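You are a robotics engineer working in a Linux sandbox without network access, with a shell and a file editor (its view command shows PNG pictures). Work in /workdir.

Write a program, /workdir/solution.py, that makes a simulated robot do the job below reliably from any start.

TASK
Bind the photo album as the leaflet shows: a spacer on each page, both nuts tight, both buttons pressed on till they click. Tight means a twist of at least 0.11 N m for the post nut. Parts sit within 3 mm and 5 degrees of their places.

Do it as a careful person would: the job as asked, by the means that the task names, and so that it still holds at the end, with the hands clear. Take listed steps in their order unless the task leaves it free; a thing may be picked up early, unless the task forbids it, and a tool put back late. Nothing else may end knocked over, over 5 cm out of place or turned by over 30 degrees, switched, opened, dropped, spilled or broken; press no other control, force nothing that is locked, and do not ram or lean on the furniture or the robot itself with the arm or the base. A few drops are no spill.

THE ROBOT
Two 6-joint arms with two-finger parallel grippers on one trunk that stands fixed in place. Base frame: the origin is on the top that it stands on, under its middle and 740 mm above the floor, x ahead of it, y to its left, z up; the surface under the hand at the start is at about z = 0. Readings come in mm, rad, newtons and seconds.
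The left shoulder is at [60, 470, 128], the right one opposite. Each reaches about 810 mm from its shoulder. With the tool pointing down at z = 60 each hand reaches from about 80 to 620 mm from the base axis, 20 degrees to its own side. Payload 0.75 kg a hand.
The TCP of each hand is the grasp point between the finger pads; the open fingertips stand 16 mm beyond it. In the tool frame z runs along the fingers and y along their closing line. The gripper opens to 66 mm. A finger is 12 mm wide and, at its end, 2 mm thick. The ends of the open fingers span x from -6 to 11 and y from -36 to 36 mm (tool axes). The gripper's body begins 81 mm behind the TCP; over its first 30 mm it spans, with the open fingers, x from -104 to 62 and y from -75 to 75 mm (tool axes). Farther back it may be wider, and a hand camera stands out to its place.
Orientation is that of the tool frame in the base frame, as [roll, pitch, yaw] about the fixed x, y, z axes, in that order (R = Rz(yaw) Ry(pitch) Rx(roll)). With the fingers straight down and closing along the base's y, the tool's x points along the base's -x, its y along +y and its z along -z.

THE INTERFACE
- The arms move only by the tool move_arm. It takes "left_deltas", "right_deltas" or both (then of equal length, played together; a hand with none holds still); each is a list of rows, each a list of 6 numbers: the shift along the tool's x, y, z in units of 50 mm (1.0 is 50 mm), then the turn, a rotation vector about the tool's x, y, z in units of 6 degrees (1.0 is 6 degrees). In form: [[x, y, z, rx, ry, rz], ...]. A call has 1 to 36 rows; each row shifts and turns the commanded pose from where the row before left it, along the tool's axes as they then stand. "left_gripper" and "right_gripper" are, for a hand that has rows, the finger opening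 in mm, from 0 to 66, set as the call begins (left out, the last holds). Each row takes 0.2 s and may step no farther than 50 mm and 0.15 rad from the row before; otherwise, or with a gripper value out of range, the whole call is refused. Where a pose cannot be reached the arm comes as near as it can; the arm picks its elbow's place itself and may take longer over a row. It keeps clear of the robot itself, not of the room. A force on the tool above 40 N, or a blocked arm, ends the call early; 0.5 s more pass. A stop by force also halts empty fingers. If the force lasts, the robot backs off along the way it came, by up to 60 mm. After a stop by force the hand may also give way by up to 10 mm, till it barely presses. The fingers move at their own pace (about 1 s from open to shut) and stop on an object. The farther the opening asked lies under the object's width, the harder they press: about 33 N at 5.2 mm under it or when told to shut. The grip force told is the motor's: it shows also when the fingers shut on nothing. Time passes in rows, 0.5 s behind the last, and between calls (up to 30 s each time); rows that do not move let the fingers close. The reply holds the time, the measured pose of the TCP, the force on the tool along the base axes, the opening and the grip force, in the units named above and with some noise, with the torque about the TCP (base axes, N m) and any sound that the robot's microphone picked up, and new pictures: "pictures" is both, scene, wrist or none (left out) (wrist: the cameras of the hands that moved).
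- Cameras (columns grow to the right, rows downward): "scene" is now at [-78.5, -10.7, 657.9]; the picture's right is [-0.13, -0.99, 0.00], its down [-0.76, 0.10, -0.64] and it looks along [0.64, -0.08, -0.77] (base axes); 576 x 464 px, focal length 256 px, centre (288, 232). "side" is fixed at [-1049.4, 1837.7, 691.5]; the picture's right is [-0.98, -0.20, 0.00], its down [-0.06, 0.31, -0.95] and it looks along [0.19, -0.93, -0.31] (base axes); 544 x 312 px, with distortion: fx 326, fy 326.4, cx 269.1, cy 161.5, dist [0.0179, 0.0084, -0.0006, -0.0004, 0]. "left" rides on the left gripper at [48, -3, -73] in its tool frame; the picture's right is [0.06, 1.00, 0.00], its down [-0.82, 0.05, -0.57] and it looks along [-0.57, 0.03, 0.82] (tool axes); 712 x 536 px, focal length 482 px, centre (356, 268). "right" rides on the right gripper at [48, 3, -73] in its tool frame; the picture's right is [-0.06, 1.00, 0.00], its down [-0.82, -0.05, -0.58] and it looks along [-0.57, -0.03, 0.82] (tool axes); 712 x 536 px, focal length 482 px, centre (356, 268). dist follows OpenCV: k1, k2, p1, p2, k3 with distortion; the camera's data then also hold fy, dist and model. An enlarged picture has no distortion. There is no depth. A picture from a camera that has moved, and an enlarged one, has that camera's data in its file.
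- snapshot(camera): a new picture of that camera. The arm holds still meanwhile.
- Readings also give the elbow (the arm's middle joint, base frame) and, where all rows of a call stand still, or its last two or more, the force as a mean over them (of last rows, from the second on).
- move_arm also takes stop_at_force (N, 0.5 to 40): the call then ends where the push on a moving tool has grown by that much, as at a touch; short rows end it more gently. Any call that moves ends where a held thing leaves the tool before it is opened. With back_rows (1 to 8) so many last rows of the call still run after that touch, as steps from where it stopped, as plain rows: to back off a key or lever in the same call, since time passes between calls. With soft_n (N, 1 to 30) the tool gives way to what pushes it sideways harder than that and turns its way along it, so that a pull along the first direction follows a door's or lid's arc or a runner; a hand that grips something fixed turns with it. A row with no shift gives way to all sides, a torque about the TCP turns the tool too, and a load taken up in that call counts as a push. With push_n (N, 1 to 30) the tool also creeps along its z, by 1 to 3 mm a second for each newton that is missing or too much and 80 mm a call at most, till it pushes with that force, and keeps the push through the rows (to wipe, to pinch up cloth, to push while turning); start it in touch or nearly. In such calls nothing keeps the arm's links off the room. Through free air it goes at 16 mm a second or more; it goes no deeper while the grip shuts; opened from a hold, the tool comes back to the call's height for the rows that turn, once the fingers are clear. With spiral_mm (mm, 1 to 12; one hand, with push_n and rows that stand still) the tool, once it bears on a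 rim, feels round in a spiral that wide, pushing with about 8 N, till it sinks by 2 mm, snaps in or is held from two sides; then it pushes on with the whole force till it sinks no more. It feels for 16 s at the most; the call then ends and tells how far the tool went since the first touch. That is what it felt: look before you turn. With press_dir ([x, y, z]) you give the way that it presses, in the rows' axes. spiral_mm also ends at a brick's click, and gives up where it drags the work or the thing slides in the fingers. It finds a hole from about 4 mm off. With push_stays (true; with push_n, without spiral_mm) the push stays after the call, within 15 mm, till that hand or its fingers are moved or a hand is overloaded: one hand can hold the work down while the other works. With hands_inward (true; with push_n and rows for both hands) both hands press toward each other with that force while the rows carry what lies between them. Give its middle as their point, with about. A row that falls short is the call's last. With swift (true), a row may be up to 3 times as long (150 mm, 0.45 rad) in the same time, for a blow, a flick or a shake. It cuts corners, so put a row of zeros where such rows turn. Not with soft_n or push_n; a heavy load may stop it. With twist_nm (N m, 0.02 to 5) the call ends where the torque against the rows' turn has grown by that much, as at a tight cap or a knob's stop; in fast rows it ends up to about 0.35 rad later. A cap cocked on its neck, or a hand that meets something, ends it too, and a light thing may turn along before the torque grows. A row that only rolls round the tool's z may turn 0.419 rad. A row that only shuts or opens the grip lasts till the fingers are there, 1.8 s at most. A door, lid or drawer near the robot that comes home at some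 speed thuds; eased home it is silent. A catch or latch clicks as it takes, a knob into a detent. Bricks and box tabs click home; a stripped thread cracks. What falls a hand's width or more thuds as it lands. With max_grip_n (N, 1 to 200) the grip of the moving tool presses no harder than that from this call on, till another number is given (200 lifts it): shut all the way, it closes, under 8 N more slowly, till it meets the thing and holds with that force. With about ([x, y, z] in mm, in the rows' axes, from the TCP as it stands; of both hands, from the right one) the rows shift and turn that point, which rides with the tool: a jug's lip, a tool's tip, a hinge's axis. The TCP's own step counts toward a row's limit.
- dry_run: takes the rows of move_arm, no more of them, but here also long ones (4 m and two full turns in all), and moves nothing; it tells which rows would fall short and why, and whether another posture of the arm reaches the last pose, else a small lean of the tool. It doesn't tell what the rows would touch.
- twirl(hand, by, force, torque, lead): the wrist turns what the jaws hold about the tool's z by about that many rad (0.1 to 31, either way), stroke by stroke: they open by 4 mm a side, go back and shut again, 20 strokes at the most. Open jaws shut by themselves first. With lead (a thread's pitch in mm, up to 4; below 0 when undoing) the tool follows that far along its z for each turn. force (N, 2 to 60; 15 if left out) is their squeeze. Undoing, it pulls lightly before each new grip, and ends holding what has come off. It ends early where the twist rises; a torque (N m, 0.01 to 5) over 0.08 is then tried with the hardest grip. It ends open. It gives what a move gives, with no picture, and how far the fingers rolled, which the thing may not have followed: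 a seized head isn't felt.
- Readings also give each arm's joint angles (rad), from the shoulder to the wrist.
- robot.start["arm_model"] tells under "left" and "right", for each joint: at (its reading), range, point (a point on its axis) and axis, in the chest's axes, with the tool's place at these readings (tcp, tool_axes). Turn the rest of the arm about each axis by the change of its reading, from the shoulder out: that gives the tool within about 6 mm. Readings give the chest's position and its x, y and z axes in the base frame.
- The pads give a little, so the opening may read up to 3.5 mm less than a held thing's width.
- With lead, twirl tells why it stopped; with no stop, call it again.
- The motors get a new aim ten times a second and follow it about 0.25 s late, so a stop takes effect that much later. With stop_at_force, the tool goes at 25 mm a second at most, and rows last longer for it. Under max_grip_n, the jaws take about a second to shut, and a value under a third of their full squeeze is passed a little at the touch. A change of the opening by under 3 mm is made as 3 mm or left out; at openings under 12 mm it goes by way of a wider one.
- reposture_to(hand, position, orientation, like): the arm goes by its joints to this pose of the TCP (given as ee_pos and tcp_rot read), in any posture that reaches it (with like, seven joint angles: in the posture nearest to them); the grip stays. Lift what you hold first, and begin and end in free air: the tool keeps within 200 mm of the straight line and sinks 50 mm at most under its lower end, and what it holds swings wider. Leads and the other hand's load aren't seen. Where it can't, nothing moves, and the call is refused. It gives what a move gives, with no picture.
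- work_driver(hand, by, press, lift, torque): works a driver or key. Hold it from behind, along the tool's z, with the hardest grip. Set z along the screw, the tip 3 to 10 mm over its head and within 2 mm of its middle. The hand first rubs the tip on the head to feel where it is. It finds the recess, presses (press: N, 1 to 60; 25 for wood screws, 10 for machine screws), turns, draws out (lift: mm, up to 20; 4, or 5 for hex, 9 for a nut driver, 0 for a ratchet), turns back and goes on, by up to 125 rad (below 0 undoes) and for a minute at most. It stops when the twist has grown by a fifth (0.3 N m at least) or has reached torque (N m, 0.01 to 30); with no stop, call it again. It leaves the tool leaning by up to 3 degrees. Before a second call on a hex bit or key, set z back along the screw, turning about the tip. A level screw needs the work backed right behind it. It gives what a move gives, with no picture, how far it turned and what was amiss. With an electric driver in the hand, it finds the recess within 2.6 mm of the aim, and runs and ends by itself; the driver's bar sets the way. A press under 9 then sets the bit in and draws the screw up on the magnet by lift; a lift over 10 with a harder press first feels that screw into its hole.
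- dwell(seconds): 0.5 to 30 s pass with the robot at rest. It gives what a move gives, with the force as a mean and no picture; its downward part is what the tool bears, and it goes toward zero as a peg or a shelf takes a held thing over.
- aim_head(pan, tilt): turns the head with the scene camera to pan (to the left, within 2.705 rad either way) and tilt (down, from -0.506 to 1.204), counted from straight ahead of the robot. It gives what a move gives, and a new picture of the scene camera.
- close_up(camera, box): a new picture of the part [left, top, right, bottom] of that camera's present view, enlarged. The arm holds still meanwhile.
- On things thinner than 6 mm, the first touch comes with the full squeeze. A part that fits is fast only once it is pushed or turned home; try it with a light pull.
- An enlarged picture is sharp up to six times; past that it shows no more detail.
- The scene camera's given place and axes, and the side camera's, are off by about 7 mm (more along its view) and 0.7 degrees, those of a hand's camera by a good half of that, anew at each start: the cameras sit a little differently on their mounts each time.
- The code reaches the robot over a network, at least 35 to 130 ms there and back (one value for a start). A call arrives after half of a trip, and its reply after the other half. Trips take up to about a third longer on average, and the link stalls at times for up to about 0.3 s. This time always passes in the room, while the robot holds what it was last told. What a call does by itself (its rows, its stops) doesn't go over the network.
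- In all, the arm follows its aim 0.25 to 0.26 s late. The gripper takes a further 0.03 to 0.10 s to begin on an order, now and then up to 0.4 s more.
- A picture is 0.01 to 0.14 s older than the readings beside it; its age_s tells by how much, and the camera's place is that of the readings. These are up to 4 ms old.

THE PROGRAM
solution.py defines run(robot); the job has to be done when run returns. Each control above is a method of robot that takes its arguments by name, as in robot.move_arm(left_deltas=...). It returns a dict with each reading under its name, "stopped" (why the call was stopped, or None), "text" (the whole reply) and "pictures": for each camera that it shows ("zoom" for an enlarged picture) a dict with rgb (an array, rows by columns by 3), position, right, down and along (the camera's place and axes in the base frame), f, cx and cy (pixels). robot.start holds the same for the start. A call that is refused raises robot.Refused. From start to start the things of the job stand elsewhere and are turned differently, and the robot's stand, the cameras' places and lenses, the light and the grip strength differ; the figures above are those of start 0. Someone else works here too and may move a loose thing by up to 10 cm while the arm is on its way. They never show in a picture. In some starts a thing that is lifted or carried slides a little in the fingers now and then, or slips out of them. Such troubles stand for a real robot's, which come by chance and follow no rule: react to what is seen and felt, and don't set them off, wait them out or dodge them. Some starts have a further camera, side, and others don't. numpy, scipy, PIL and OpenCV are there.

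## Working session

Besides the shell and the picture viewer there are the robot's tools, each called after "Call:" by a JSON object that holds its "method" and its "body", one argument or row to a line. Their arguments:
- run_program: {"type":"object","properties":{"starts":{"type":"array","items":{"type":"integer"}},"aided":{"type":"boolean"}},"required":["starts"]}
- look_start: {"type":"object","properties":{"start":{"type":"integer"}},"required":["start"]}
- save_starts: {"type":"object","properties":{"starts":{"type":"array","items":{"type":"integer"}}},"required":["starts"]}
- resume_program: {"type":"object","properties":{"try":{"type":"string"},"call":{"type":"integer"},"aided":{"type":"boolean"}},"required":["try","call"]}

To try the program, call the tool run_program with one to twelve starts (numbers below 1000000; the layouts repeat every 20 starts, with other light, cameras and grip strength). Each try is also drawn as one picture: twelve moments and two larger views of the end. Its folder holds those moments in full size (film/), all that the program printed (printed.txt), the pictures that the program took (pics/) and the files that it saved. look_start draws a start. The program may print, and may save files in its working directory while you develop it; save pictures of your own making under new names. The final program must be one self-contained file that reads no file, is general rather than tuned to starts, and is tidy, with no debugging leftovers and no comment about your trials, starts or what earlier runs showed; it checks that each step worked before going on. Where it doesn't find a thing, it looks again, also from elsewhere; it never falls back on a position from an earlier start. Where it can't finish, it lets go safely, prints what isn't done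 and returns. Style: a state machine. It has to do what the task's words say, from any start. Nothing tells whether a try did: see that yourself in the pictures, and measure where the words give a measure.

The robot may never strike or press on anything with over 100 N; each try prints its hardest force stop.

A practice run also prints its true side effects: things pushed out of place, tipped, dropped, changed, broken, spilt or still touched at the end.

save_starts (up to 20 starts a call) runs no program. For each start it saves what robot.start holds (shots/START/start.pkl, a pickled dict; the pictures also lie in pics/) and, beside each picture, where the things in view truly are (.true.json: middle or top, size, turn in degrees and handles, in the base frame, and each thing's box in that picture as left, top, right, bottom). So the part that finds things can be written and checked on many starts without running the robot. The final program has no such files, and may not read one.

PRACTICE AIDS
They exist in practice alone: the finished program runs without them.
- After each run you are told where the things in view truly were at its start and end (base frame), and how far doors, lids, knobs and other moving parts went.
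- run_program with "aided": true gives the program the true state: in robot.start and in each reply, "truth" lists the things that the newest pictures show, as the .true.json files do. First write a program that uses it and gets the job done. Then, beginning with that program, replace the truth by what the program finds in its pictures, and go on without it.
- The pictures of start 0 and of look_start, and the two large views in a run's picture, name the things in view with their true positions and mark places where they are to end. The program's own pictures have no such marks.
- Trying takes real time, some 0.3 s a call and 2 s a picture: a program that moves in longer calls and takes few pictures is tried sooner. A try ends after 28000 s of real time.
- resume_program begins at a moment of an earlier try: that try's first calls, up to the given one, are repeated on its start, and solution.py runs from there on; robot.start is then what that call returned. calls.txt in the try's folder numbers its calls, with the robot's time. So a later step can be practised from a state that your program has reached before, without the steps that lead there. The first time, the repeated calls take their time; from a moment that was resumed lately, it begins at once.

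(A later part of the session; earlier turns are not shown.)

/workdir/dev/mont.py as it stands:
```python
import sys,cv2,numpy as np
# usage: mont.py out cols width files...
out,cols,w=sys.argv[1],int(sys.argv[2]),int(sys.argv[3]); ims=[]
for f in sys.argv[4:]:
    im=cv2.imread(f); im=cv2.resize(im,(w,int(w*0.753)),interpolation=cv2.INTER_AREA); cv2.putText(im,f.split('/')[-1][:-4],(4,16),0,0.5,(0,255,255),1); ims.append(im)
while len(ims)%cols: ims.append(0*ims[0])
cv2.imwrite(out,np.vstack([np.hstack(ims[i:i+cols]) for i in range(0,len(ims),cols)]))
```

Call:
{"method": "run_program", "body": {
  "starts": [19,18,0,3],
  "aided": true
}}

```text
start 19: the program ran to its end; ended at 136 s after 112 calls; force stops 0; side effects: none; picture: runs/007_start19/film.png
truly, at the start (base frame, mm): album page middle [360.0, -282.0, 19.0], turned -90.0 degrees; spacer strip middle [405.0, 392.0, 18.0], turned 0.0 degrees; album page middle [270.0, 222.0, 19.0], turned -90.0 degrees; spacer strip middle [405.0, 362.0, 18.0], turned 0.0 degrees; album page middle [450.0, 222.0, 19.0], turned -90.0 degrees; spacer strip middle [405.0, 332.0, 18.0], turned 0.0 degrees; album page middle [270.0, -282.0, 19.0], turned -90.0 degrees; spacer strip middle [405.0, -398.0, 18.0], turned 0.0 degrees; album page middle [360.0, 222.0, 19.0], turned -90.0 degrees; spacer strip middle [405.0, -440.0, 18.0], turned 0.0 degrees; front cover middle [450.0, -282.0, 21.0], turned -90.0 degrees; post nut middle [293.0, 337.0, 14.0], turned -23.0 degrees; post nut middle [141.0, 203.0, 7.0], turned -61.0 degrees; snap button middle [294.0, -422.0, 13.0], turned -90.0 degrees; snap button middle [180.0, -389.0, 6.0], turned 55.0 degrees; back cover middle [375.0, -30.0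, 39.0], turned -90.0 degrees
truly, at the end (base frame, mm): album page middle [360.0, -282.0, 19.0], turned -90.0 degrees; spacer strip middle [405.0, 392.0, 18.0], turned 0.0 degrees; album page middle [270.0, 222.0, 19.0], turned -90.0 degrees; spacer strip middle [405.0, 362.0, 18.0], turned 0.0 degrees; album page middle [450.0, 222.0, 19.0], turned -90.0 degrees; spacer strip middle [405.0, 332.0, 18.0], turned 0.0 degrees; album page middle [270.0, -282.0, 19.0], turned -90.0 degrees; spacer strip middle [405.0, -398.0, 18.0], turned 0.0 degrees; album page middle [360.0, 222.0, 19.0], turned -90.0 degrees; spacer strip middle [405.0, -440.0, 18.0], turned 0.0 degrees; front cover middle [450.0, -282.0, 21.0], turned -90.0 degrees; post nut middle [293.0, 337.0, 14.0], turned -23.0 degrees; post nut middle [141.0, 203.0, 7.0], turned -61.0 degrees; snap button middle [294.0, -422.0, 13.0], turned -90.0 degrees; snap button middle [180.0, -389.0, 6.0], turned 55.0 degrees; right page board middle [360.0, -330.0, 8.0], turned -90.0 degrees
] meas [ 346.1 -417.1   98.3] err [-3.9  2.9 -1.7] [0.72 0.29 0.78] F [-4.5, -0.8, -1.2] T [-0.01, 0.0, 0.07] w 65.9 
spacer right t 106.4 cmd [ 360. -398.   60.] meas [ 361.8 -396.1   61.9] err [1.8 1.9 1.9] [ 0.78 -0.4  -0.32] F [1.6, -1.1, 2.7] T [0.04, 0.05, 0.07] w 65.9 
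spacer right t 108.1 cmd [ 360. -398.  140.] meas [ 357.2 -395.9  138. ] err [-2.8  2.1 -2. ] [ 0.46  0.28 -0.14] F [-6.2, -1.3, -1.0] T [-0.07, -0.1, -0.07] w 65.9 
via right t 111.5 cmd [ 360. -282.  150.] meas [ 361.1 -282.4  147.5] err [ 1.1 -0.4 -2.5] [-0.11  0.61 -0.53] F [2.9, 1.6, -0.4] T [-0.04, -0.09, -0.06] w 65.9 
tray right t 113.5 cmd [ 375. -120.  140.] meas [ 375.6 -122.4  140.6] err [ 0.6 -2.4  0.6] [-0.23  0.32  0.1 ] F [-6.0, -6.1, -1.3] T [0.06, -0.01, 0.09] w 65.9 
tray right t 115.0 cmd [375. -95. 105.] meas [375.4 -98.1 106.9] err [ 0.4 -3.1  1.9] [-0.29  0.38 -0.01] F [-4.1, -6.9, -1.1] T [-0.01, 0.1, 0.03] w 65.9 
tray right t 116.2 cmd [397. -95.  90.] meas [395.7 -97.8  90.9] err [-1.3 -2.8  0.9] [-0.4   0.49 -0.3 ] F [-6.2, -6.6, -1.5] T [-0.05, 0.03, -0.06] w 65.9 
tray right t 117.9 cmd [ 375. -120.  120.] meas [ 375.6 -119.2  114.6] err [ 0.6  0.8 -5.4] [-0.69  0.68 -0.17] F [5.5, 6.1, 0.2] T [-0.13, 0.01, 0.02] w 65.9 
tray right t 119.8 cmd [ 375. -120.  120.] meas [ 374.4 -121.8  120.1] err [-0.6 -1.8  0.1] [-0.11  0.3  -0.01] F [-3.8, -5.5, -0.8] T [0.06, 0.02, 0.07] w 65.9 
tray right t 122.0 cmd [ 330. -100.  130.] meas [ 330.4 -101.3  129.9] err [ 0.4 -1.3 -0.1] [-0.23  0.1   0.3 ] F [-4.0, -6.6, -1.6] T [0.0, -0.14, 0.06] w 65.9 
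tray right t 124.3 cmd [310. -70. 130.] meas [312.9 -72.  129.7] err [ 2.9 -2.  -0.3] [-0.44  0.17  0.21] F [-2.8, -7.6, -1.8] T [0.07, -0.02, 0.05] w 65.9 
fing right t 126.7 cmd [310. -70. 130.] meas [313.2 -70.3 129.7] err [ 3.2 -0.3 -0.3] [-0.09 -0.23 -0.38] F [1.0, 1.2, 0.5] T [-0.03, 0.09, 0.1] w 39.9 
fing right t 129.0 cmd [310. -70. 130.] meas [312.9 -70.6 129.6] err [ 2.9 -0.6 -0.4] [-0.21 -0.11 -0.38] F [0.1, -3.0, -0.1] T [0.04, -0.01, -0.06] w 19.9 
fing right t 131.4 cmd [310. -70. 130.] meas [312.7 -71.1 129.6] err [ 2.7 -1.1 -0.4] [-0.32  0.   -0.32] F [-1.6, -2.9, -0.6] T [0.07, -0.04, 0.06] w 0.0 
fing right t 134.2 cmd [310. -70. 130.] meas [312.  -71.1 129.4] err [ 2.  -1.1 -0.6] [-0.38  0.17 -0.38] F [-2.4, -3.7, -1.6] T [0.1, -0.07, 0.04] w 65.9 
 right t 136.4 cmd [ 250. -350.  200.] meas [ 252.  -346.2  201.1] err [2.  3.8 1.1] [ 0.38 -0.29 -0.26] F [2.6, 3.1, 2.0] T [-0.02, -0.06, -0.08] w 65.9

start 18: the program ran to its end; ended at 136 s after 112 calls; force stops 0; side effects: none; picture: runs/007_start18/film.png
truly, at the start (base frame, mm): album page middle [360.0, -282.0, 19.0], turned -90.0 degrees; spacer strip middle [405.0, 392.0, 18.0], turned 0.0 degrees; album page middle [270.0, 222.0, 19.0], turned -90.0 degrees; spacer strip middle [405.0, 362.0, 18.0], turned 0.0 degrees; album page middle [450.0, 222.0, 19.0], turned -90.0 degrees; spacer strip middle [405.0, 332.0, 18.0], turned 0.0 degrees; album page middle [270.0, -282.0, 19.0], turned -90.0 degrees; spacer strip middle [405.0, -398.0, 18.0], turned 0.0 degrees; album page middle [360.0, 222.0, 19.0], turned -90.0 degrees; spacer strip middle [405.0, -440.0, 18.0], turned 0.0 degrees; front cover middle [450.0, -282.0, 21.0], turned -90.0 degrees; post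 nut middle [292.0, 370.0, 14.0], turned -90.0 degrees; post nut middle [173.0, 207.0, 7.0], turned -127.0 degrees; snap button middle [335.0, -479.0, 6.0], turned -57.0 degrees; snap button middle [165.0, -231.0, 6.0], turned -179.0 degrees; right page board middle [360.0, -330.0, 8.0], turned -90.0 degrees
truly, at the end (base frame, mm): album page middle [360.0, -282.0, 19.0], turned -90.0 degrees; spacer strip middle [405.0, 392.0, 18.0], turned 0.0 degrees; album page middle [270.0, 222.0, 19.0], turned -90.0 degrees; spacer strip middle [405.0, 362.0, 18.0], turned 0.0 degrees; album page middle [450.0, 222.0, 19.0], turned -90.0 degrees; spacer strip middle [405.0, 332.0, 18.0], turned 0.0 degrees; album page middle [270.0, -282.0, 19.0], turned -90.0 degrees; spacer strip middle [405.0, -398.0, 18.0], turned 0.0 degrees; album page middle [360.0, 222.0, 19.0], turned -90.0 degrees; spacer strip middle [405.0, -440.0, 18.0], turned 0.0 degrees; front cover middle [450.0, -282.0, 21.0], turned -90.0 degrees; post nut middle [292.0, 370.0, 14.0], turned -90.0 degrees; post nut middle [173.0, 207.0, 7.0], turned -127.0 degrees; snap button middle [335.0, -479.0, 6.0], turned -57.0 degrees; snap button middle [165.0, -231.0, 6.0], turned -179.0 degrees; right page board middle [360.0, -330.0, 8.0], turned -90.0 degrees
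] meas [ 347.  -417.8   98.5] err [-3.   2.2 -1.5] [0.78 0.29 0.2 ] F [-3.4, -0.5, -0.6] T [0.03, 0.07, 0.05] w 65.9 
spacer right t 106.0 cmd [ 360. -398.   60.] meas [ 360.3 -395.9   63.5] err [0.3 2.1 3.5] [ 0.78 -0.4  -0.26] F [1.1, 0.5, 2.5] T [0.03, 0.1, 0.07] w 65.9 
spacer right t 107.7 cmd [ 360. -398.  140.] meas [ 357.9 -397.6  140.8] err [-2.1  0.4  0.8] [ 0.41  0.34 -0.12] F [-7.1, -1.2, -2.1] T [-0.05, -0.1, -0.06] w 65.9 
via right t 111.1 cmd [ 360. -282.  150.] meas [ 362.4 -281.2  148.1] err [ 2.4  0.8 -1.9] [ 0.23  0.49 -0.87] F [5.8, 3.4, 0.7] T [0.03, 0.11, -0.12] w 65.9 
tray right t 113.1 cmd [ 375. -120.  140.] meas [ 377.8 -121.8  142.9] err [ 2.8 -1.8  2.9] [-0.11  0.09 -0.18] F [-4.9, -7.0, -2.6] T [0.06, 0.02, 0.09] w 65.9 
tray right t 114.6 cmd [375. -95. 105.] meas [377.7 -99.1 105.9] err [ 2.7 -4.1  0.9] [-0.29  0.21 -0.3 ] F [-4.9, -7.2, -1.1] T [0.0, 0.11, 0.09] w 65.9 
tray right t 115.8 cmd [397. -95.  90.] meas [394.2 -95.7  91.7] err [-2.8 -0.7  1.7] [-0.34  0.21 -0.59] F [-6.3, -6.8, -0.9] T [-0.04, 0.08, -0.08] w 65.9 
tray right t 117.4 cmd [ 375. -120.  120.] meas [ 376.1 -117.1  115.1] err [ 1.1  2.9 -4.9] [-0.69  0.36 -0.17] F [5.9, 6.5, -0.5] T [-0.11, 0.04, -0.01] w 65.9 
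tray right t 119.2 cmd [ 375. -120.  120.] meas [ 375.3 -123.1  120. ] err [ 0.3 -3.1  0. ] [ 0.    0.13 -0.24] F [-4.4, -6.6, -1.2] T [0.08, -0.02, 0.04] w 65.9 
tray right t 121.5 cmd [ 330. -100.  130.] meas [ 332.9 -102.2  130.6] err [ 2.9 -2.2  0.6] [-0.43 -0.27  0.01] F [-4.5, -7.3, -1.2] T [0.04, -0.06, 0.12] w 65.9 
tray right t 123.7 cmd [310. -70. 130.] meas [314.  -72.3 130.1] err [ 4.  -2.3  0.1] [-0.21 -0.11  0.09] F [-3.8, -7.9, -1.5] T [0.01, -0.08, 0.1] w 65.9 
fing right t 126.1 cmd [310. -70. 130.] meas [313.9 -72.1 130.2] err [ 3.9 -2.1  0.2] [-0.38  0.   -0.38] F [-4.2, -6.7, -1.0] T [0.05, -0.01, 0.07] w 40.0 
fing right t 128.3 cmd [310. -70. 130.] meas [313.4 -71.8 130. ] err [ 3.4 -1.8  0. ] [-0.26  0.   -0.38] F [-2.8, -3.8, -0.9] T [-0.07, -0.01, 0.05] w 20.0 
fing right t 130.5 cmd [310. -70. 130.] meas [313.6 -70.8 130.2] err [ 3.6 -0.8  0.2] [-0.21 -0.11 -0.38] F [-2.6, -4.8, -0.9] T [0.04, -0.05, 0.09] w 0.0 
fing right t 133.7 cmd [310. -70. 130.] meas [312.8 -71.2 130.1] err [ 2.8 -1.2  0.1] [-0.26  0.12 -0.38] F [-2.3, -3.7, -1.8] T [0.02, 0.02, 0.02] w 65.9 
 right t 135.9 cmd [ 250. -350.  200.] meas [ 254.3 -349.7  201.2] err [4.3 0.3 1.2] [ 0.49 -0.17 -0.32] F [2.9, 1.9, 1.3] T [0.01, -0.07, -0.08] w 65.9

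start 0: the program ran to its end; ended at 138 s after 112 calls; force stops 0; side effects: none; picture: runs/007_start0/film.png
truly, at the start (base frame, mm): album page middle [352.0, -279.0, 19.0], turned -89.0 degrees; spacer strip middle [405.0, 392.0, 18.0], turned 0.0 degrees; album page middle [270.0, 222.0, 19.0], turned -90.0 degrees; spacer strip middle [405.0, 362.0, 18.0], turned 0.0 degrees; album page middle [450.0, 222.0, 19.0], turned -90.0 degrees; spacer strip middle [405.0, 332.0, 18.0], turned 0.0 degrees; album page middle [262.0, -280.0, 19.0], turned -89.0 degrees; spacer strip middle [398.0, -395.0, 18.0], turned 1.0 degrees; album page middle [360.0, 222.0, 19.0], turned -90.0 degrees; spacer strip middle [399.0, -437.0, 18.0], turned 1.0 degrees; front cover middle [442.0, -278.0, 21.0], turned -89.0 degrees; post nut middle [292.0, 370.0, 14.0], turned -90.0 degrees; post nut middle [163.0, 148.0, 7.0], turned -20.0 degrees; snap button middle [305.0, -477.0, 6.0], turned -11.0 degrees; snap button middle [174.0, -208.0, 6.0], turned -5.0 degrees; back cover middle [375.0, -30.0, 39.0], turned -90.0 degrees
truly, at the end (base frame, mm): album page middle [352.0, -279.0, 19.0], turned -89.0 degrees; spacer strip middle [405.0, 392.0, 18.0], turned 0.0 degrees; album page middle [270.0, 222.0, 19.0], turned -90.0 degrees; spacer strip middle [405.0, 362.0, 18.0], turned 0.0 degrees; album page middle [450.0, 222.0, 19.0], turned -90.0 degrees; spacer strip middle [405.0, 332.0, 18.0], turned 0.0 degrees; album page middle [262.0, -280.0, 19.0], turned -89.0 degrees; spacer strip middle [398.0, -395.0, 18.0], turned 1.0 degrees; album page middle [360.0, 222.0, 19.0], turned -90.0 degrees; spacer strip middle [399.0, -437.0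, 18.0], turned 1.0 degrees; front cover middle [442.0, -278.0, 21.0], turned -89.0 degrees; post nut middle [292.0, 370.0, 14.0], turned -90.0 degrees; post nut middle [163.0, 148.0, 7.0], turned -20.0 degrees; snap button middle [305.0, -477.0, 6.0], turned -11.0 degrees; snap button middle [174.0, -208.0, 6.0], turned -5.0 degrees; right page board middle [353.0, -327.0, 8.0], turned -89.0 degrees
eas [ 346.8 -418.8   99.4] err [-3.2  1.2 -0.6] [0.61 0.29 0.38] F [-5.1, -1.1, -0.8] T [-0.01, -0.03, 0.04] w 66.0 
spacer right t 107.5 cmd [ 360. -398.   60.] meas [ 362.5 -397.4   64.2] err [2.5 0.6 4.2] [ 0.72 -0.52 -0.09] F [1.7, -0.7, 2.9] T [0.05, 0.1, 0.06] w 66.0 
spacer right t 109.2 cmd [ 360. -398.  140.] meas [ 356.3 -397.8  142. ] err [-3.7  0.2  2. ] [ 0.46 -0.06 -0.08] F [-5.2, -0.7, -1.7] T [-0.07, -0.11, -0.05] w 66.0 
via right t 112.7 cmd [ 360. -282.  150.] meas [ 362.2 -282.2  148.3] err [ 2.2 -0.2 -1.7] [-0.11  0.21 -0.3 ] F [6.6, 3.5, 0.6] T [0.0, 0.07, -0.06] w 66.0 
tray right t 114.8 cmd [ 375. -120.  140.] meas [ 374.3 -122.9  139.3] err [-0.7 -2.9 -0.7] [-0.29 -0.15  0.22] F [-5.0, -7.5, -1.8] T [0.08, -0.02, 0.07] w 66.0 
tray right t 116.3 cmd [375. -95. 105.] meas [374.9 -98.1 103.6] err [-0.1 -3.1 -1.4] [-0.52  0.02  0.22] F [-5.2, -6.4, -1.9] T [-0.03, 0.07, 0.07] w 66.0 
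tray right t 117.6 cmd [397. -95.  90.] meas [395.5 -95.6  88.4] err [-1.5 -0.6 -1.6] [-0.52  0.03 -0.13] F [-6.9, -6.9, -0.8] T [-0.02, 0.01, -0.08] w 66.0 
tray right t 119.3 cmd [ 375. -120.  120.] meas [ 376.2 -117.1  114.3] err [ 1.2  2.9 -5.7] [-0.69  0.41 -0.09] F [6.3, 6.1, 0.1] T [-0.07, 0.11, -0.02] w 66.0 
tray right t 121.2 cmd [ 375. -120.  120.] meas [ 375.4 -122.7  120.8] err [ 0.4 -2.7  0.8] [-0.23 -0.1  -0.07] F [-3.9, -6.6, -1.3] T [0.08, 0.0, 0.08] w 66.0 
tray right t 123.5 cmd [ 330. -100.  130.] meas [ 332.  -103.7  129.5] err [ 2.  -3.7 -0.5] [-0.43 -0.43  0.07] F [-3.2, -4.0, -0.9] T [0.02, -0.05, 0.06] w 66.0 
tray right t 125.7 cmd [310. -70. 130.] meas [311.8 -73.2 129.8] err [ 1.8 -3.2 -0.2] [-0.49 -0.17  0.03] F [-4.1, -7.6, -0.9] T [0.09, 0.0, 0.08] w 66.0 
fing right t 128.1 cmd [310. -70. 130.] meas [311.6 -72.5 129.7] err [ 1.6 -2.5 -0.3] [-0.43 -0.17  0.03] F [-1.4, -4.0, -0.7] T [-0.09, 0.03, 0.04] w 39.9 
fing right t 130.3 cmd [310. -70. 130.] meas [311.6 -72.  129.8] err [ 1.6 -2.  -0.2] [-0.21 -0.23 -0.02] F [-1.2, -4.7, -0.8] T [-0.06, -0.01, -0.03] w 20.1 
fing right t 132.5 cmd [310. -70. 130.] meas [311.4 -72.2 130. ] err [ 1.4 -2.2  0. ] [-0.38 -0.11 -0.02] F [-3.5, -6.8, -1.0] T [0.11, -0.05, 0.05] w 0.0 
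fing right t 135.8 cmd [310. -70. 130.] meas [311.1 -72.6 130.3] err [ 1.1 -2.6  0.3] [-0.61  0.11  0.03] F [-1.8, -2.6, -1.5] T [0.09, -0.02, 0.04] w 66.0 
 right t 138.0 cmd [ 250. -350.  200.] meas [ 252.5 -347.3  201.1] err [2.5 2.7 1.1] [ 0.32 -0.75 -0.09] F [3.6, 3.0, 2.1] T [0.06, -0.1, -0.06] w 66.0

start 3: the program ran to its end; ended at 135 s after 112 calls; force stops 0; side effects: none; picture: runs/007_start3/film.png
truly, at the start (base frame, mm): album page middle [342.0, -280.0, 19.0], turned -82.0 degrees; spacer strip middle [405.0, 392.0, 18.0], turned 0.0 degrees; album page middle [270.0, 222.0, 19.0], turned -90.0 degrees; spacer strip middle [405.0, 362.0, 18.0], turned 0.0 degrees; album page middle [450.0, 222.0, 19.0], turned -90.0 degrees; spacer strip middle [405.0, 332.0, 18.0], turned 0.0 degrees; album page middle [253.0, -292.0, 19.0], turned -82.0 degrees; spacer strip middle [402.0, -389.0, 18.0], turned 8.0 degrees; album page middle [360.0, 222.0, 19.0], turned -90.0 degrees; spacer strip middle [408.0, -430.0, 18.0], turned 8.0 degrees; front cover middle [432.0, -268.0, 21.0], turned -82.0 degrees; post nut middle [292.0, 370.0, 14.0], turned -90.0 degrees; post nut middle [78.0, 307.0, 7.0], turned -131.0 degrees; snap button middle [329.0, -479.0, 9.0], turned -34.0 degrees; snap button middle [107.0, -334.0, 6.0], turned -99.0 degrees; back cover middle [375.0, -30.0, 39.0], turned -90.0 degrees
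truly, at the end (base frame, mm): album page middle [342.0, -280.0, 19.0], turned -82.0 degrees; spacer strip middle [405.0, 392.0, 18.0], turned 0.0 degrees; album page middle [270.0, 222.0, 19.0], turned -90.0 degrees; spacer strip middle [405.0, 362.0, 18.0], turned 0.0 degrees; album page middle [450.0, 222.0, 19.0], turned -90.0 degrees; spacer strip middle [405.0, 332.0, 18.0], turned 0.0 degrees; album page middle [253.0, -292.0, 19.0], turned -82.0 degrees; spacer strip middle [402.0, -389.0, 18.0], turned 8.0 degrees; album page middle [360.0, 222.0, 19.0], turned -90.0 degrees; spacer strip middle [408.0, -430.0, 18.0], turned 8.0 degrees; front cover middle [432.0, -268.0, 21.0], turned -82.0 degrees; post nut middle [292.0, 370.0, 14.0], turned -90.0 degrees; post nut middle [78.0, 307.0, 7.0], turned -131.0 degrees; snap button middle [329.0, -479.0, 9.0], turned -34.0 degrees; snap button middle [107.0, -334.0, 6.0], turned -99.0 degrees; right page board middle [349.0, -327.0, 8.0], turned -82.0 degrees
] meas [ 346.8 -418.1   99.8] err [-3.2  1.9 -0.2] [0.72 0.12 0.78] F [-4.5, -0.7, -1.5] T [0.0, -0.07, 0.13] w 66.0 
spacer right t 105.1 cmd [ 360. -398.   60.] meas [ 362.5 -397.2   64.2] err [2.5 0.8 4.2] [ 0.84 -0.63  0.21] F [1.4, -0.9, 2.9] T [-0.09, 0.06, 0.09] w 66.0 
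spacer right t 106.7 cmd [ 360. -398.  140.] meas [ 357.9 -395.4  139.8] err [-2.1  2.6 -0.2] [0.41 0.28 0.17] F [-6.8, -0.7, -1.8] T [-0.07, -0.11, -0.07] w 66.0 
via right t 110.2 cmd [ 360. -282.  150.] meas [ 363.6 -282.6  148.2] err [ 3.6 -0.6 -1.8] [ 0.    0.44 -0.7 ] F [6.3, 3.5, 1.2] T [-0.07, 0.03, -0.07] w 66.0 
tray right t 112.2 cmd [ 375. -120.  140.] meas [ 375.4 -123.6  141.3] err [ 0.4 -3.6  1.3] [-0.11  0.21  0.1 ] F [-6.1, -6.8, -3.1] T [0.05, 0.0, 0.11] w 66.0 
tray right t 113.6 cmd [375. -95. 105.] meas [375.4 -99.  105.1] err [ 0.4 -4.   0.1] [-0.29  0.32 -0.01] F [-6.0, -7.1, -1.8] T [-0.02, 0.08, 0.07] w 66.0 
tray right t 114.8 cmd [397. -95.  90.] meas [395.1 -95.1  88.7] err [-1.9 -0.1 -1.3] [-0.29  0.32 -0.18] F [-8.3, -7.8, -0.5] T [0.0, 0.04, -0.11] w 66.0 
tray right t 116.5 cmd [ 375. -120.  120.] meas [ 376.3 -118.   115.9] err [ 1.3  2.  -4.1] [-0.69  0.09 -0.15] F [6.1, 6.3, 1.1] T [-0.08, 0.06, -0.04] w 66.0 
tray right t 118.3 cmd [ 375. -120.  120.] meas [ 375.9 -123.4  120.9] err [ 0.9 -3.4  0.9] [-0.11 -0.05 -0.13] F [-4.3, -6.7, -2.4] T [0.03, 0.04, 0.05] w 66.0 
tray right t 120.5 cmd [ 330. -100.  130.] meas [ 331.5 -101.8  130.4] err [ 1.5 -1.8  0.4] [-0.43 -0.02  0.07] F [-4.4, -7.6, -1.2] T [0.01, -0.06, 0.1] w 66.0 
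tray right t 122.8 cmd [310. -70. 130.] meas [312.3 -72.7 130.5] err [ 2.3 -2.7  0.5] [-0.21 -0.17 -0.09] F [-4.2, -8.5, -1.2] T [0.01, -0.08, 0.09] w 66.0 
fing right t 125.1 cmd [310. -70. 130.] meas [311.8 -71.9 130.3] err [ 1.8 -1.9  0.3] [-0.38  0.   -0.09] F [-3.4, -5.6, -1.1] T [0.0, 0.01, 0.07] w 40.0 
fing right t 127.5 cmd [310. -70. 130.] meas [312.1 -71.2 130.5] err [ 2.1 -1.2  0.5] [-0.32 -0.17 -0.09] F [-2.0, -4.8, -1.0] T [0.02, -0.03, 0.03] w 19.9 
fing right t 129.7 cmd [310. -70. 130.] meas [312.3 -70.6 130.5] err [ 2.3 -0.6  0.5] [-0.21 -0.17 -0.09] F [-1.5, -3.3, -0.5] T [0.02, 0.01, 0.06] w 0.0 
fing right t 132.5 cmd [310. -70. 130.] meas [312.4 -70.6 130.4] err [ 2.4 -0.6  0.4] [-0.21 -0.29 -0.09] F [-1.2, -3.6, -0.7] T [0.01, -0.04, 0.05] w 65.5 
 right t 134.6 cmd [ 250. -350.  200.] meas [ 252.2 -346.   199.8] err [ 2.2  4.  -0.2] [ 0.38 -0.4  -0.2 ] F [4.1, 2.4, 1.5] T [-0.03, -0.04, -0.08] w 65.5
```

```bash
cd /workdir; grep -h skip runs/007*/printed.txt; ls runs/007_start19/pics/*png | wc -l
```

```text
60
```

```bash
cd /workdir/runs/007_start19/pics; ls *right.png | tr '\n' ' '; f=($(ls *right.png)); python3 /workdir/dev/mont.py /workdir/v/a.png 4 430 ${f[3]} ${f[4]} ${f[6]} ${f[8]} ${f[12]} ${f[16]} ${f[17]} ${f[18]} ${f[20]} ${f[24]} ${f[26]} ${f[28]}
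```

```text
000_right.png 070_right.png 072_right.png 074_right.png 077_right.png 079_right.png 081_right.png 083_right.png 086_right.png 088_right.png 090_right.png 093_right.png 095_right.png 098_right.png 100_right.png 103_right.png 105_right.png 107_right.png 112_right.png 114_right.png 117_right.png 119_right.png 121_right.png 123_right.png 126_right.png 127_right.png 128_right.png 130_right.png 131_right.png 
```

View /workdir/v/a.png

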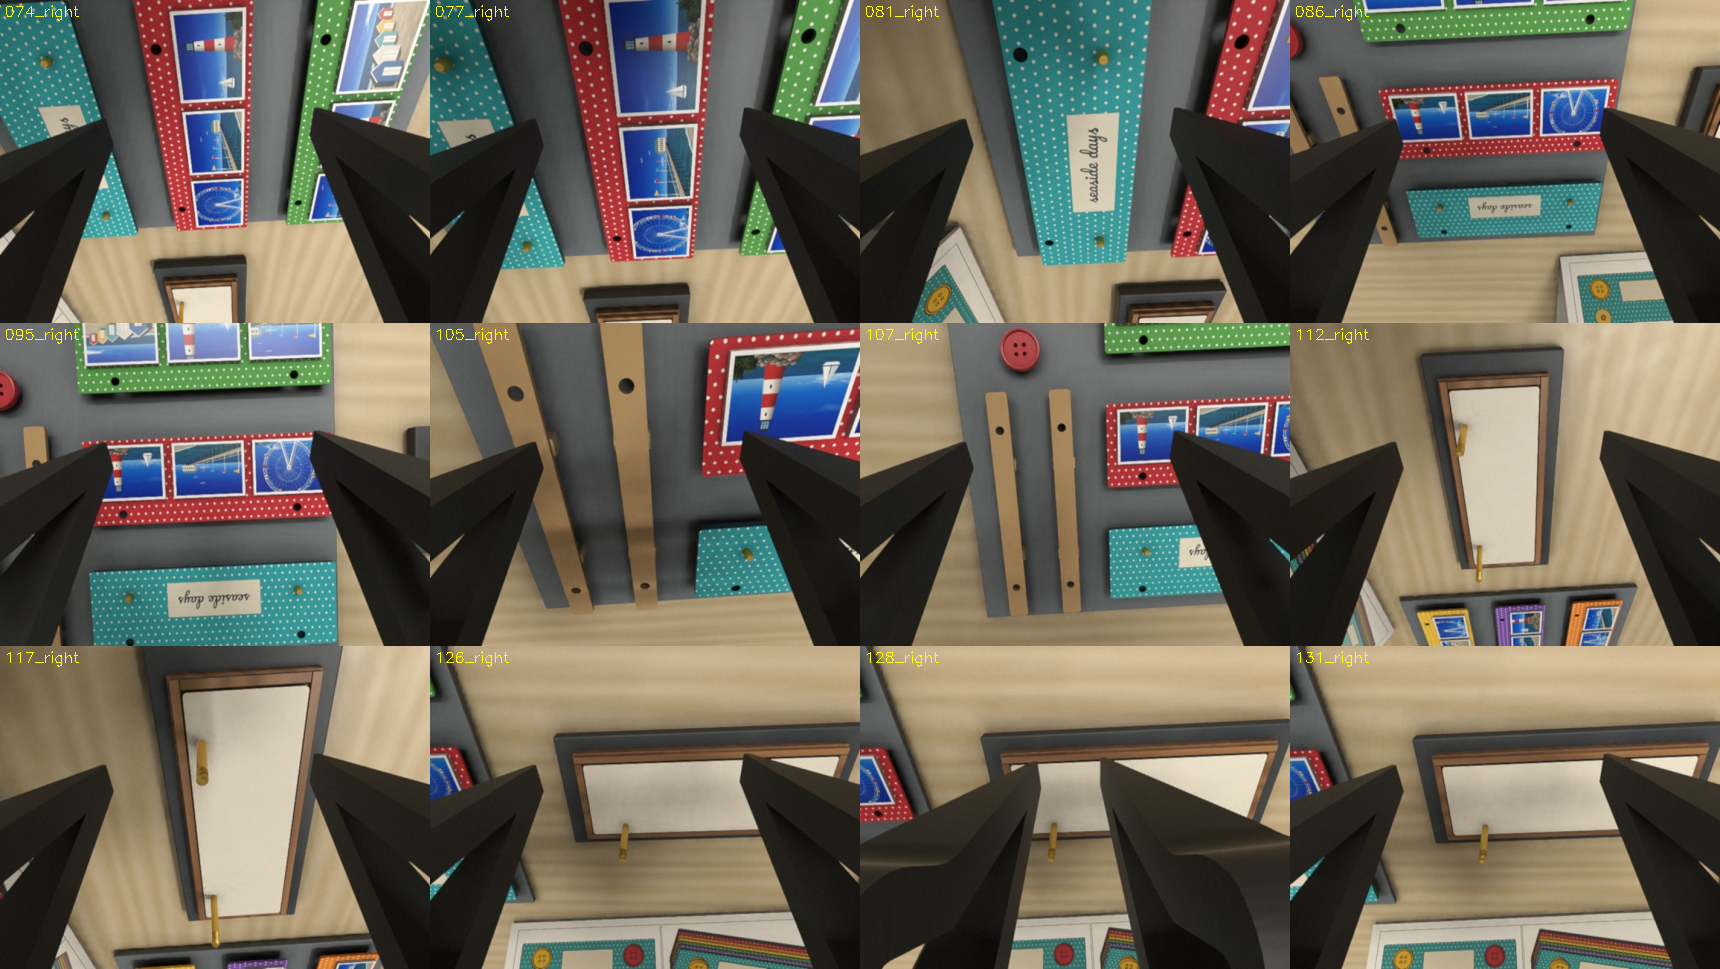

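```bash
cd /workdir; ls; ls dev runs; cat dev/base.py; cat dev/t1.py; cat dev/e5.py
```

```text
dev
pics
runs
shots
solution.py
start0
v
dev:
base.py
e1.py
e2.py
e3.py
e4.py
e5.py
mont.py
t1.py
t2.py
t3.py
t4.py

runs:
002_start0
003_start0
004_start0
005_start0
005_start3
006_start0
007_start0
007_start18
007_start19
007_start3
import numpy as np, pickle
from scipy.spatial.transform import Rotation as Rot
np.set_printoptions(precision=2,suppress=True,linewidth=200)
def down(yaw_deg):
    # tool x points to base direction yaw
    a=np.radians(yaw_deg); x=np.array([np.cos(a),np.sin(a),0]); z=np.array([0,0,-1.]); return np.c_[x,np.cross(z,x),z]
class Rig:
    def __init__(s,robot):
        s.robot=robot; s.r=robot.start; s.log=[]
        s.cmd={h:s.pose(h) for h in('left','right')}
    def pose(s,h): return np.array(s.r[h+'_ee_pos'],float),Rot.from_euler('xyz',s.r[h+'_tcp_rot']).as_matrix()
    def rows(s,h,p,R,step=40,n=None):
        p0,R0=s.cmd[h]; d=np.array(p,float)-p0; rv=Rot.from_matrix(R0.T@R).as_rotvec()
        if n is None: n=int(max(1,np.ceil(np.linalg.norm(d)/step),np.ceil(np.linalg.norm(rv)/0.14)))
        rows=[];Rc=R0
        for i in range(n):
            rows.append(list(Rc.T@d/n/50)+list(np.degrees(rv/n)/6)); Rc=Rc@Rot.from_rotvec(rv/n).as_matrix()
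        return rows
    def go(s,h,p,R=None,step=40,still=0,grip=None,tag='',**kw):
        if R is None: R=s.cmd[h][1]
        rows=s.rows(h,p,R,step)+[[0]*6]*still
        if grip is not None: kw[h+'_gripper']=grip
        s.r=s.robot.move_arm(**{h+'_deltas':rows},**kw)
        s.cmd[h]=(np.array(p,float),R)
        s.note(h,tag); return s.r
    def note(s,h,tag=''):
        pm,Rm=s.pose(h); p,R=s.cmd[h]
        print(tag,h,'t',s.r['clock'],'cmd',p,'meas',pm,'err',pm-p,np.degrees(Rot.from_matrix(Rm@R.T).as_rotvec()),'F',s.r[h+'_wrist_force'],'T',s.r[h+'_wrist_torque'],'w',s.r[h+'_gripper_width'],s.r['stopped'] or '')
        s.log.append(dict(tag=tag,h=h,cmd=s.cmd[h],r={k:v for k,v in s.r.items() if k!='pictures'},pics={c:{a:b for a,b in q.items() if a!='rgb'} for c,q in s.r.get('pictures',{}).items()}))
    def save(s): pickle.dump(s.log,open('log.pkl','wb'))
class Kin:
    def __init__(s,start,h):
        m=start['arm_model'][h]; k=[0,1,3,4,5,6]
        C=np.array(start['chest axes'],float).T; o=np.array(start['chest position'],float)
        s.at=np.array(m['at'])[k]; s.pt=np.array(m['point'])[k]@C.T+o; s.ax=np.array(m['axis'])[k]@C.T
        s.ax/=np.linalg.norm(s.ax,axis=1)[:,None]
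        s.tcp=C@m['tcp']+o; U,_,V=np.linalg.svd(C@np.array(m['tool_axes']).T); s.R=U@V
    def fk(s,q,jac=False):
        R=np.eye(3);t=np.zeros(3);A=[];P=[]
        for a,p,d in zip(s.ax,s.pt,q-s.at):
            A.append(R@a);P.append(R@p+t)
            Q=Rot.from_rotvec(a*d).as_matrix(); t=t+R@(p-Q@p); R=R@Q
        p=R@s.tcp+t
        if jac: return p,R@s.R,np.r_[np.cross(A,p-np.array(P)).T,np.array(A).T]
        return p,R@s.R
    def ik(s,p,R,q):
        q=np.array(q,float)
        for i in range(60):
            p1,R1,J=s.fk(q,True); e=np.r_[p-p1,Rot.from_matrix(R@R1.T).as_rotvec()]
            d=np.linalg.solve(J,e); q+=d*min(1,.3/abs(d).max().clip(1e-9))
            if abs(d).max()<1e-8: break
        return q
def joints(r,h): return np.array(r[h+'_joint angles'])[[0,1,3,4,5,6]]
import numpy as np,cv2,json,glob
from scipy.spatial.transform import Rotation as Rot
from scipy.optimize import least_squares
from scipy.ndimage import map_coordinates,gaussian_filter
np.set_printoptions(precision=2,suppress=True,linewidth=200)
def load(f):
    j=json.load(open(f[:-4]+'.json')); j={k:np.array(v) for k,v in j.items()}; j['rgb']=cv2.imread(f)[...,::-1]; 
    R=np.c_[j['right'],j['down'],j['along']]; U,_,V=np.linalg.svd(R); j['R']=U@V; return j
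def proj(c,R,t,X):
    v=(X-t)@R; return np.c_[c['cx']+c['f']*v[:,0]/v[:,2],c['cy']+c['f']*v[:,1]/v[:,2]]
def rect(cx,cy,a,b,z,n=40):
    P=[];T=[]
    C=np.array([[cx-a,cy-b,z],[cx+a,cy-b,z],[cx+a,cy+b,z],[cx-a,cy+b,z]],float)
    for i in range(4):
        d=C[(i+1)%4]-C[i]
        for s in np.linspace(.08,.92,n): P.append(C[i]+s*d);T.append(d/np.linalg.norm(d))
    return np.array(P),np.array(T)
def fit(c,R,t):
    g=gaussian_filter(c['rgb'][...,2].astype(float),0.8)
    P,T=rect(375,-30,29,85,21)
    for rad in (25,12,6,3,3):
        u=proj(c,R,t,P); out=np.cross(T,[0,0,1]); n=proj(c,R,t,P+.1*T)-u; n=np.c_[-n[:,1],n[:,0]]; n/=np.linalg.norm(n,axis=1)[:,None]
        n*=np.sign(((proj(c,R,t,P+.1*out)-u)*n).sum(1))[:,None]
        s=np.arange(-rad,rad+.01,.25); S=u[:,None]+s[None,:,None]*n[:,None]
        I=map_coordinates(g,[S[...,1],S[...,0]],order=1,mode='nearest'); d=-np.gradient(gaussian_filter(I,(0,2)),axis=1)
        k=d.argmax(1); ok=(d.max(1)>2)&(u[:,1]>2)&(u[:,1]<533); m=u+s[k][:,None]*n
        f=lambda x:((proj(c,Rot.from_rotvec(x[:3]/100).as_matrix()@R,t+x[3:],P)-m)*n).sum(1)[ok]
        r=least_squares(f,np.zeros(6),loss='cauchy',f_scale=rad/8); R=Rot.from_rotvec(r.x[:3]/100).as_matrix()@R;t=t+r.x[3:]
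    return R,t,np.median(abs(r.fun)),ok.sum()
def init(c):
    b=c['rgb'][...,2]; m=(b>0.8*np.percentile(b,97)).astype('u1'); m=cv2.morphologyEx(m,cv2.MORPH_OPEN,np.ones((5,5)))
    n,l,st,_=cv2.connectedComponentsWithStats(m); k=1+st[1:,4].argmax()
    h=cv2.convexHull(np.argwhere(l==k)[:,::-1].astype('f4')); return cv2.approxPolyN(h,4).reshape(4,2)
if __name__=='__main__':
    import pickle
    L=[l for l in pickle.load(open('runs/004_start0/log.pkl','rb')) if 'right' in l['pics']]
    fs=sorted(glob.glob('runs/004_start0/pics/*right.png'))[1:15]
    dR=None
    for f,l in zip(fs,L):
        c=load(f)
        if dR is None:
            q=init(c); C=np.array([[346,-115,21],[404,-115,21],[404,55,21],[346,55,21]],float); u=proj(c,c['R'],c['position'],C)
            q=q[[np.linalg.norm(q-a,axis=1).argmin() for a in u]]
            K=np.array([[c['f'],0,c['cx']],[0,c['f'],c['cy']],[0,0,1]])
            _,rv,tv=cv2.solvePnP(C,q,K,None,flags=cv2.SOLVEPNP_IPPE); R=cv2.Rodrigues(rv)[0].T; t=-R@tv.ravel()
        else: R,t=dR@c['R'],c['position']+dt
        R,t,e,n=fit(c,R,t); dR=R@c['R'].T; dt=t-c['position']
        tcp=np.array(l['r']['right_ee_pos']); tt=t+dR@(tcp-c['position'])
        print(l['tag'].ljust(18),'dcam',dt,'drot',np.degrees(Rot.from_matrix(dR).as_rotvec()),'dtcp',tt-tcp,round(e,2),n,l['r']['right_joint angles'])
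    im=c['rgb'][...,::-1].copy()
    for X in([397,-90,60],[397,30,60],[397,-90,21],[397,30,21]):
        u=proj(c,R,t,np.array([X],float))[0]; cv2.circle(im,(int(u[0]+.5),int(u[1]+.5)),2,(0,0,255),-1)
    cv2.imwrite('v/a.png',im)
def run(robot):
    g=Rig(robot)
    g.go('left',[250,350,200],down(180)); g.go('right',[250,-350,200],down(180))
    def lean(R,ax,a): return R@Rot.from_euler(ax,a,degrees=True).as_matrix()
    for h,s in(('left',1),('right',-1)):
        Y=180-90*s; y0=-30+s*252
        V=[('page',[270,y0+s*55,110],down(Y)),('page',[270,y0+s*45,70],down(Y)),('page',[360,y0+s*55,110],down(Y)),('page',[360,y0+s*45,70],down(Y)),('page',[450,y0+s*55,110],down(Y)),('page',[450,y0+s*45,70],down(Y)),
           ('page',[400,y0,150],down(180)),('page',[310,y0,150],down(180)),('page',[220,y0,150],down(180)),('page',[300,y0,130],down(180-s*45)),('page',[300,y0,130],down(180+s*45)),
           ('page',[360,y0,130],lean(down(180),'y',30)),('page',[360,y0,130],lean(down(Y),'y',25)),('page',[360,y0+40*s,130],lean(down(Y),'x',20)),
           ('spacer',[350,362 if s>0 else -420,100],down(180)),('spacer',[360,362 if s>0 else -398,60],down(180)),('spacer',[360,362 if s>0 else -398,140],lean(down(180),'y',20)),
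           ('via',[360,y0,150],down(Y)),
           ('tray',[375,-30+s*90,140],down(Y)),('tray',[375,-30+s*65,105],down(Y)),('tray',[397,-30+s*65,90],down(Y)),('tray',[375,-30+s*90,120],lean(down(Y),'y',-20)),('tray',[375,-30+s*90,120],lean(down(Y),'x',15)),
           ('tray',[330,-30+s*70,130],down(180-s*45)),('tray',[310,-30+s*40,130],down(180))]
        for tag,p,R in V:
            rows=g.rows(h,p,R)
            t=robot.dry_run(**{h+'_deltas':rows})['text']
            if 'short' in t: print('skip',h,tag,p,t); continue
            g.go(h,p,R,still=2,tag=tag,pictures='none' if tag=='via' else 'wrist')
        for w in (40,20,0,66):
            g.go(h,*g.cmd[h],grip=w,still=6,tag='fing',pictures='wrist')
        g.go(h,[250,s*350,200],down(180))
    g.save()
```

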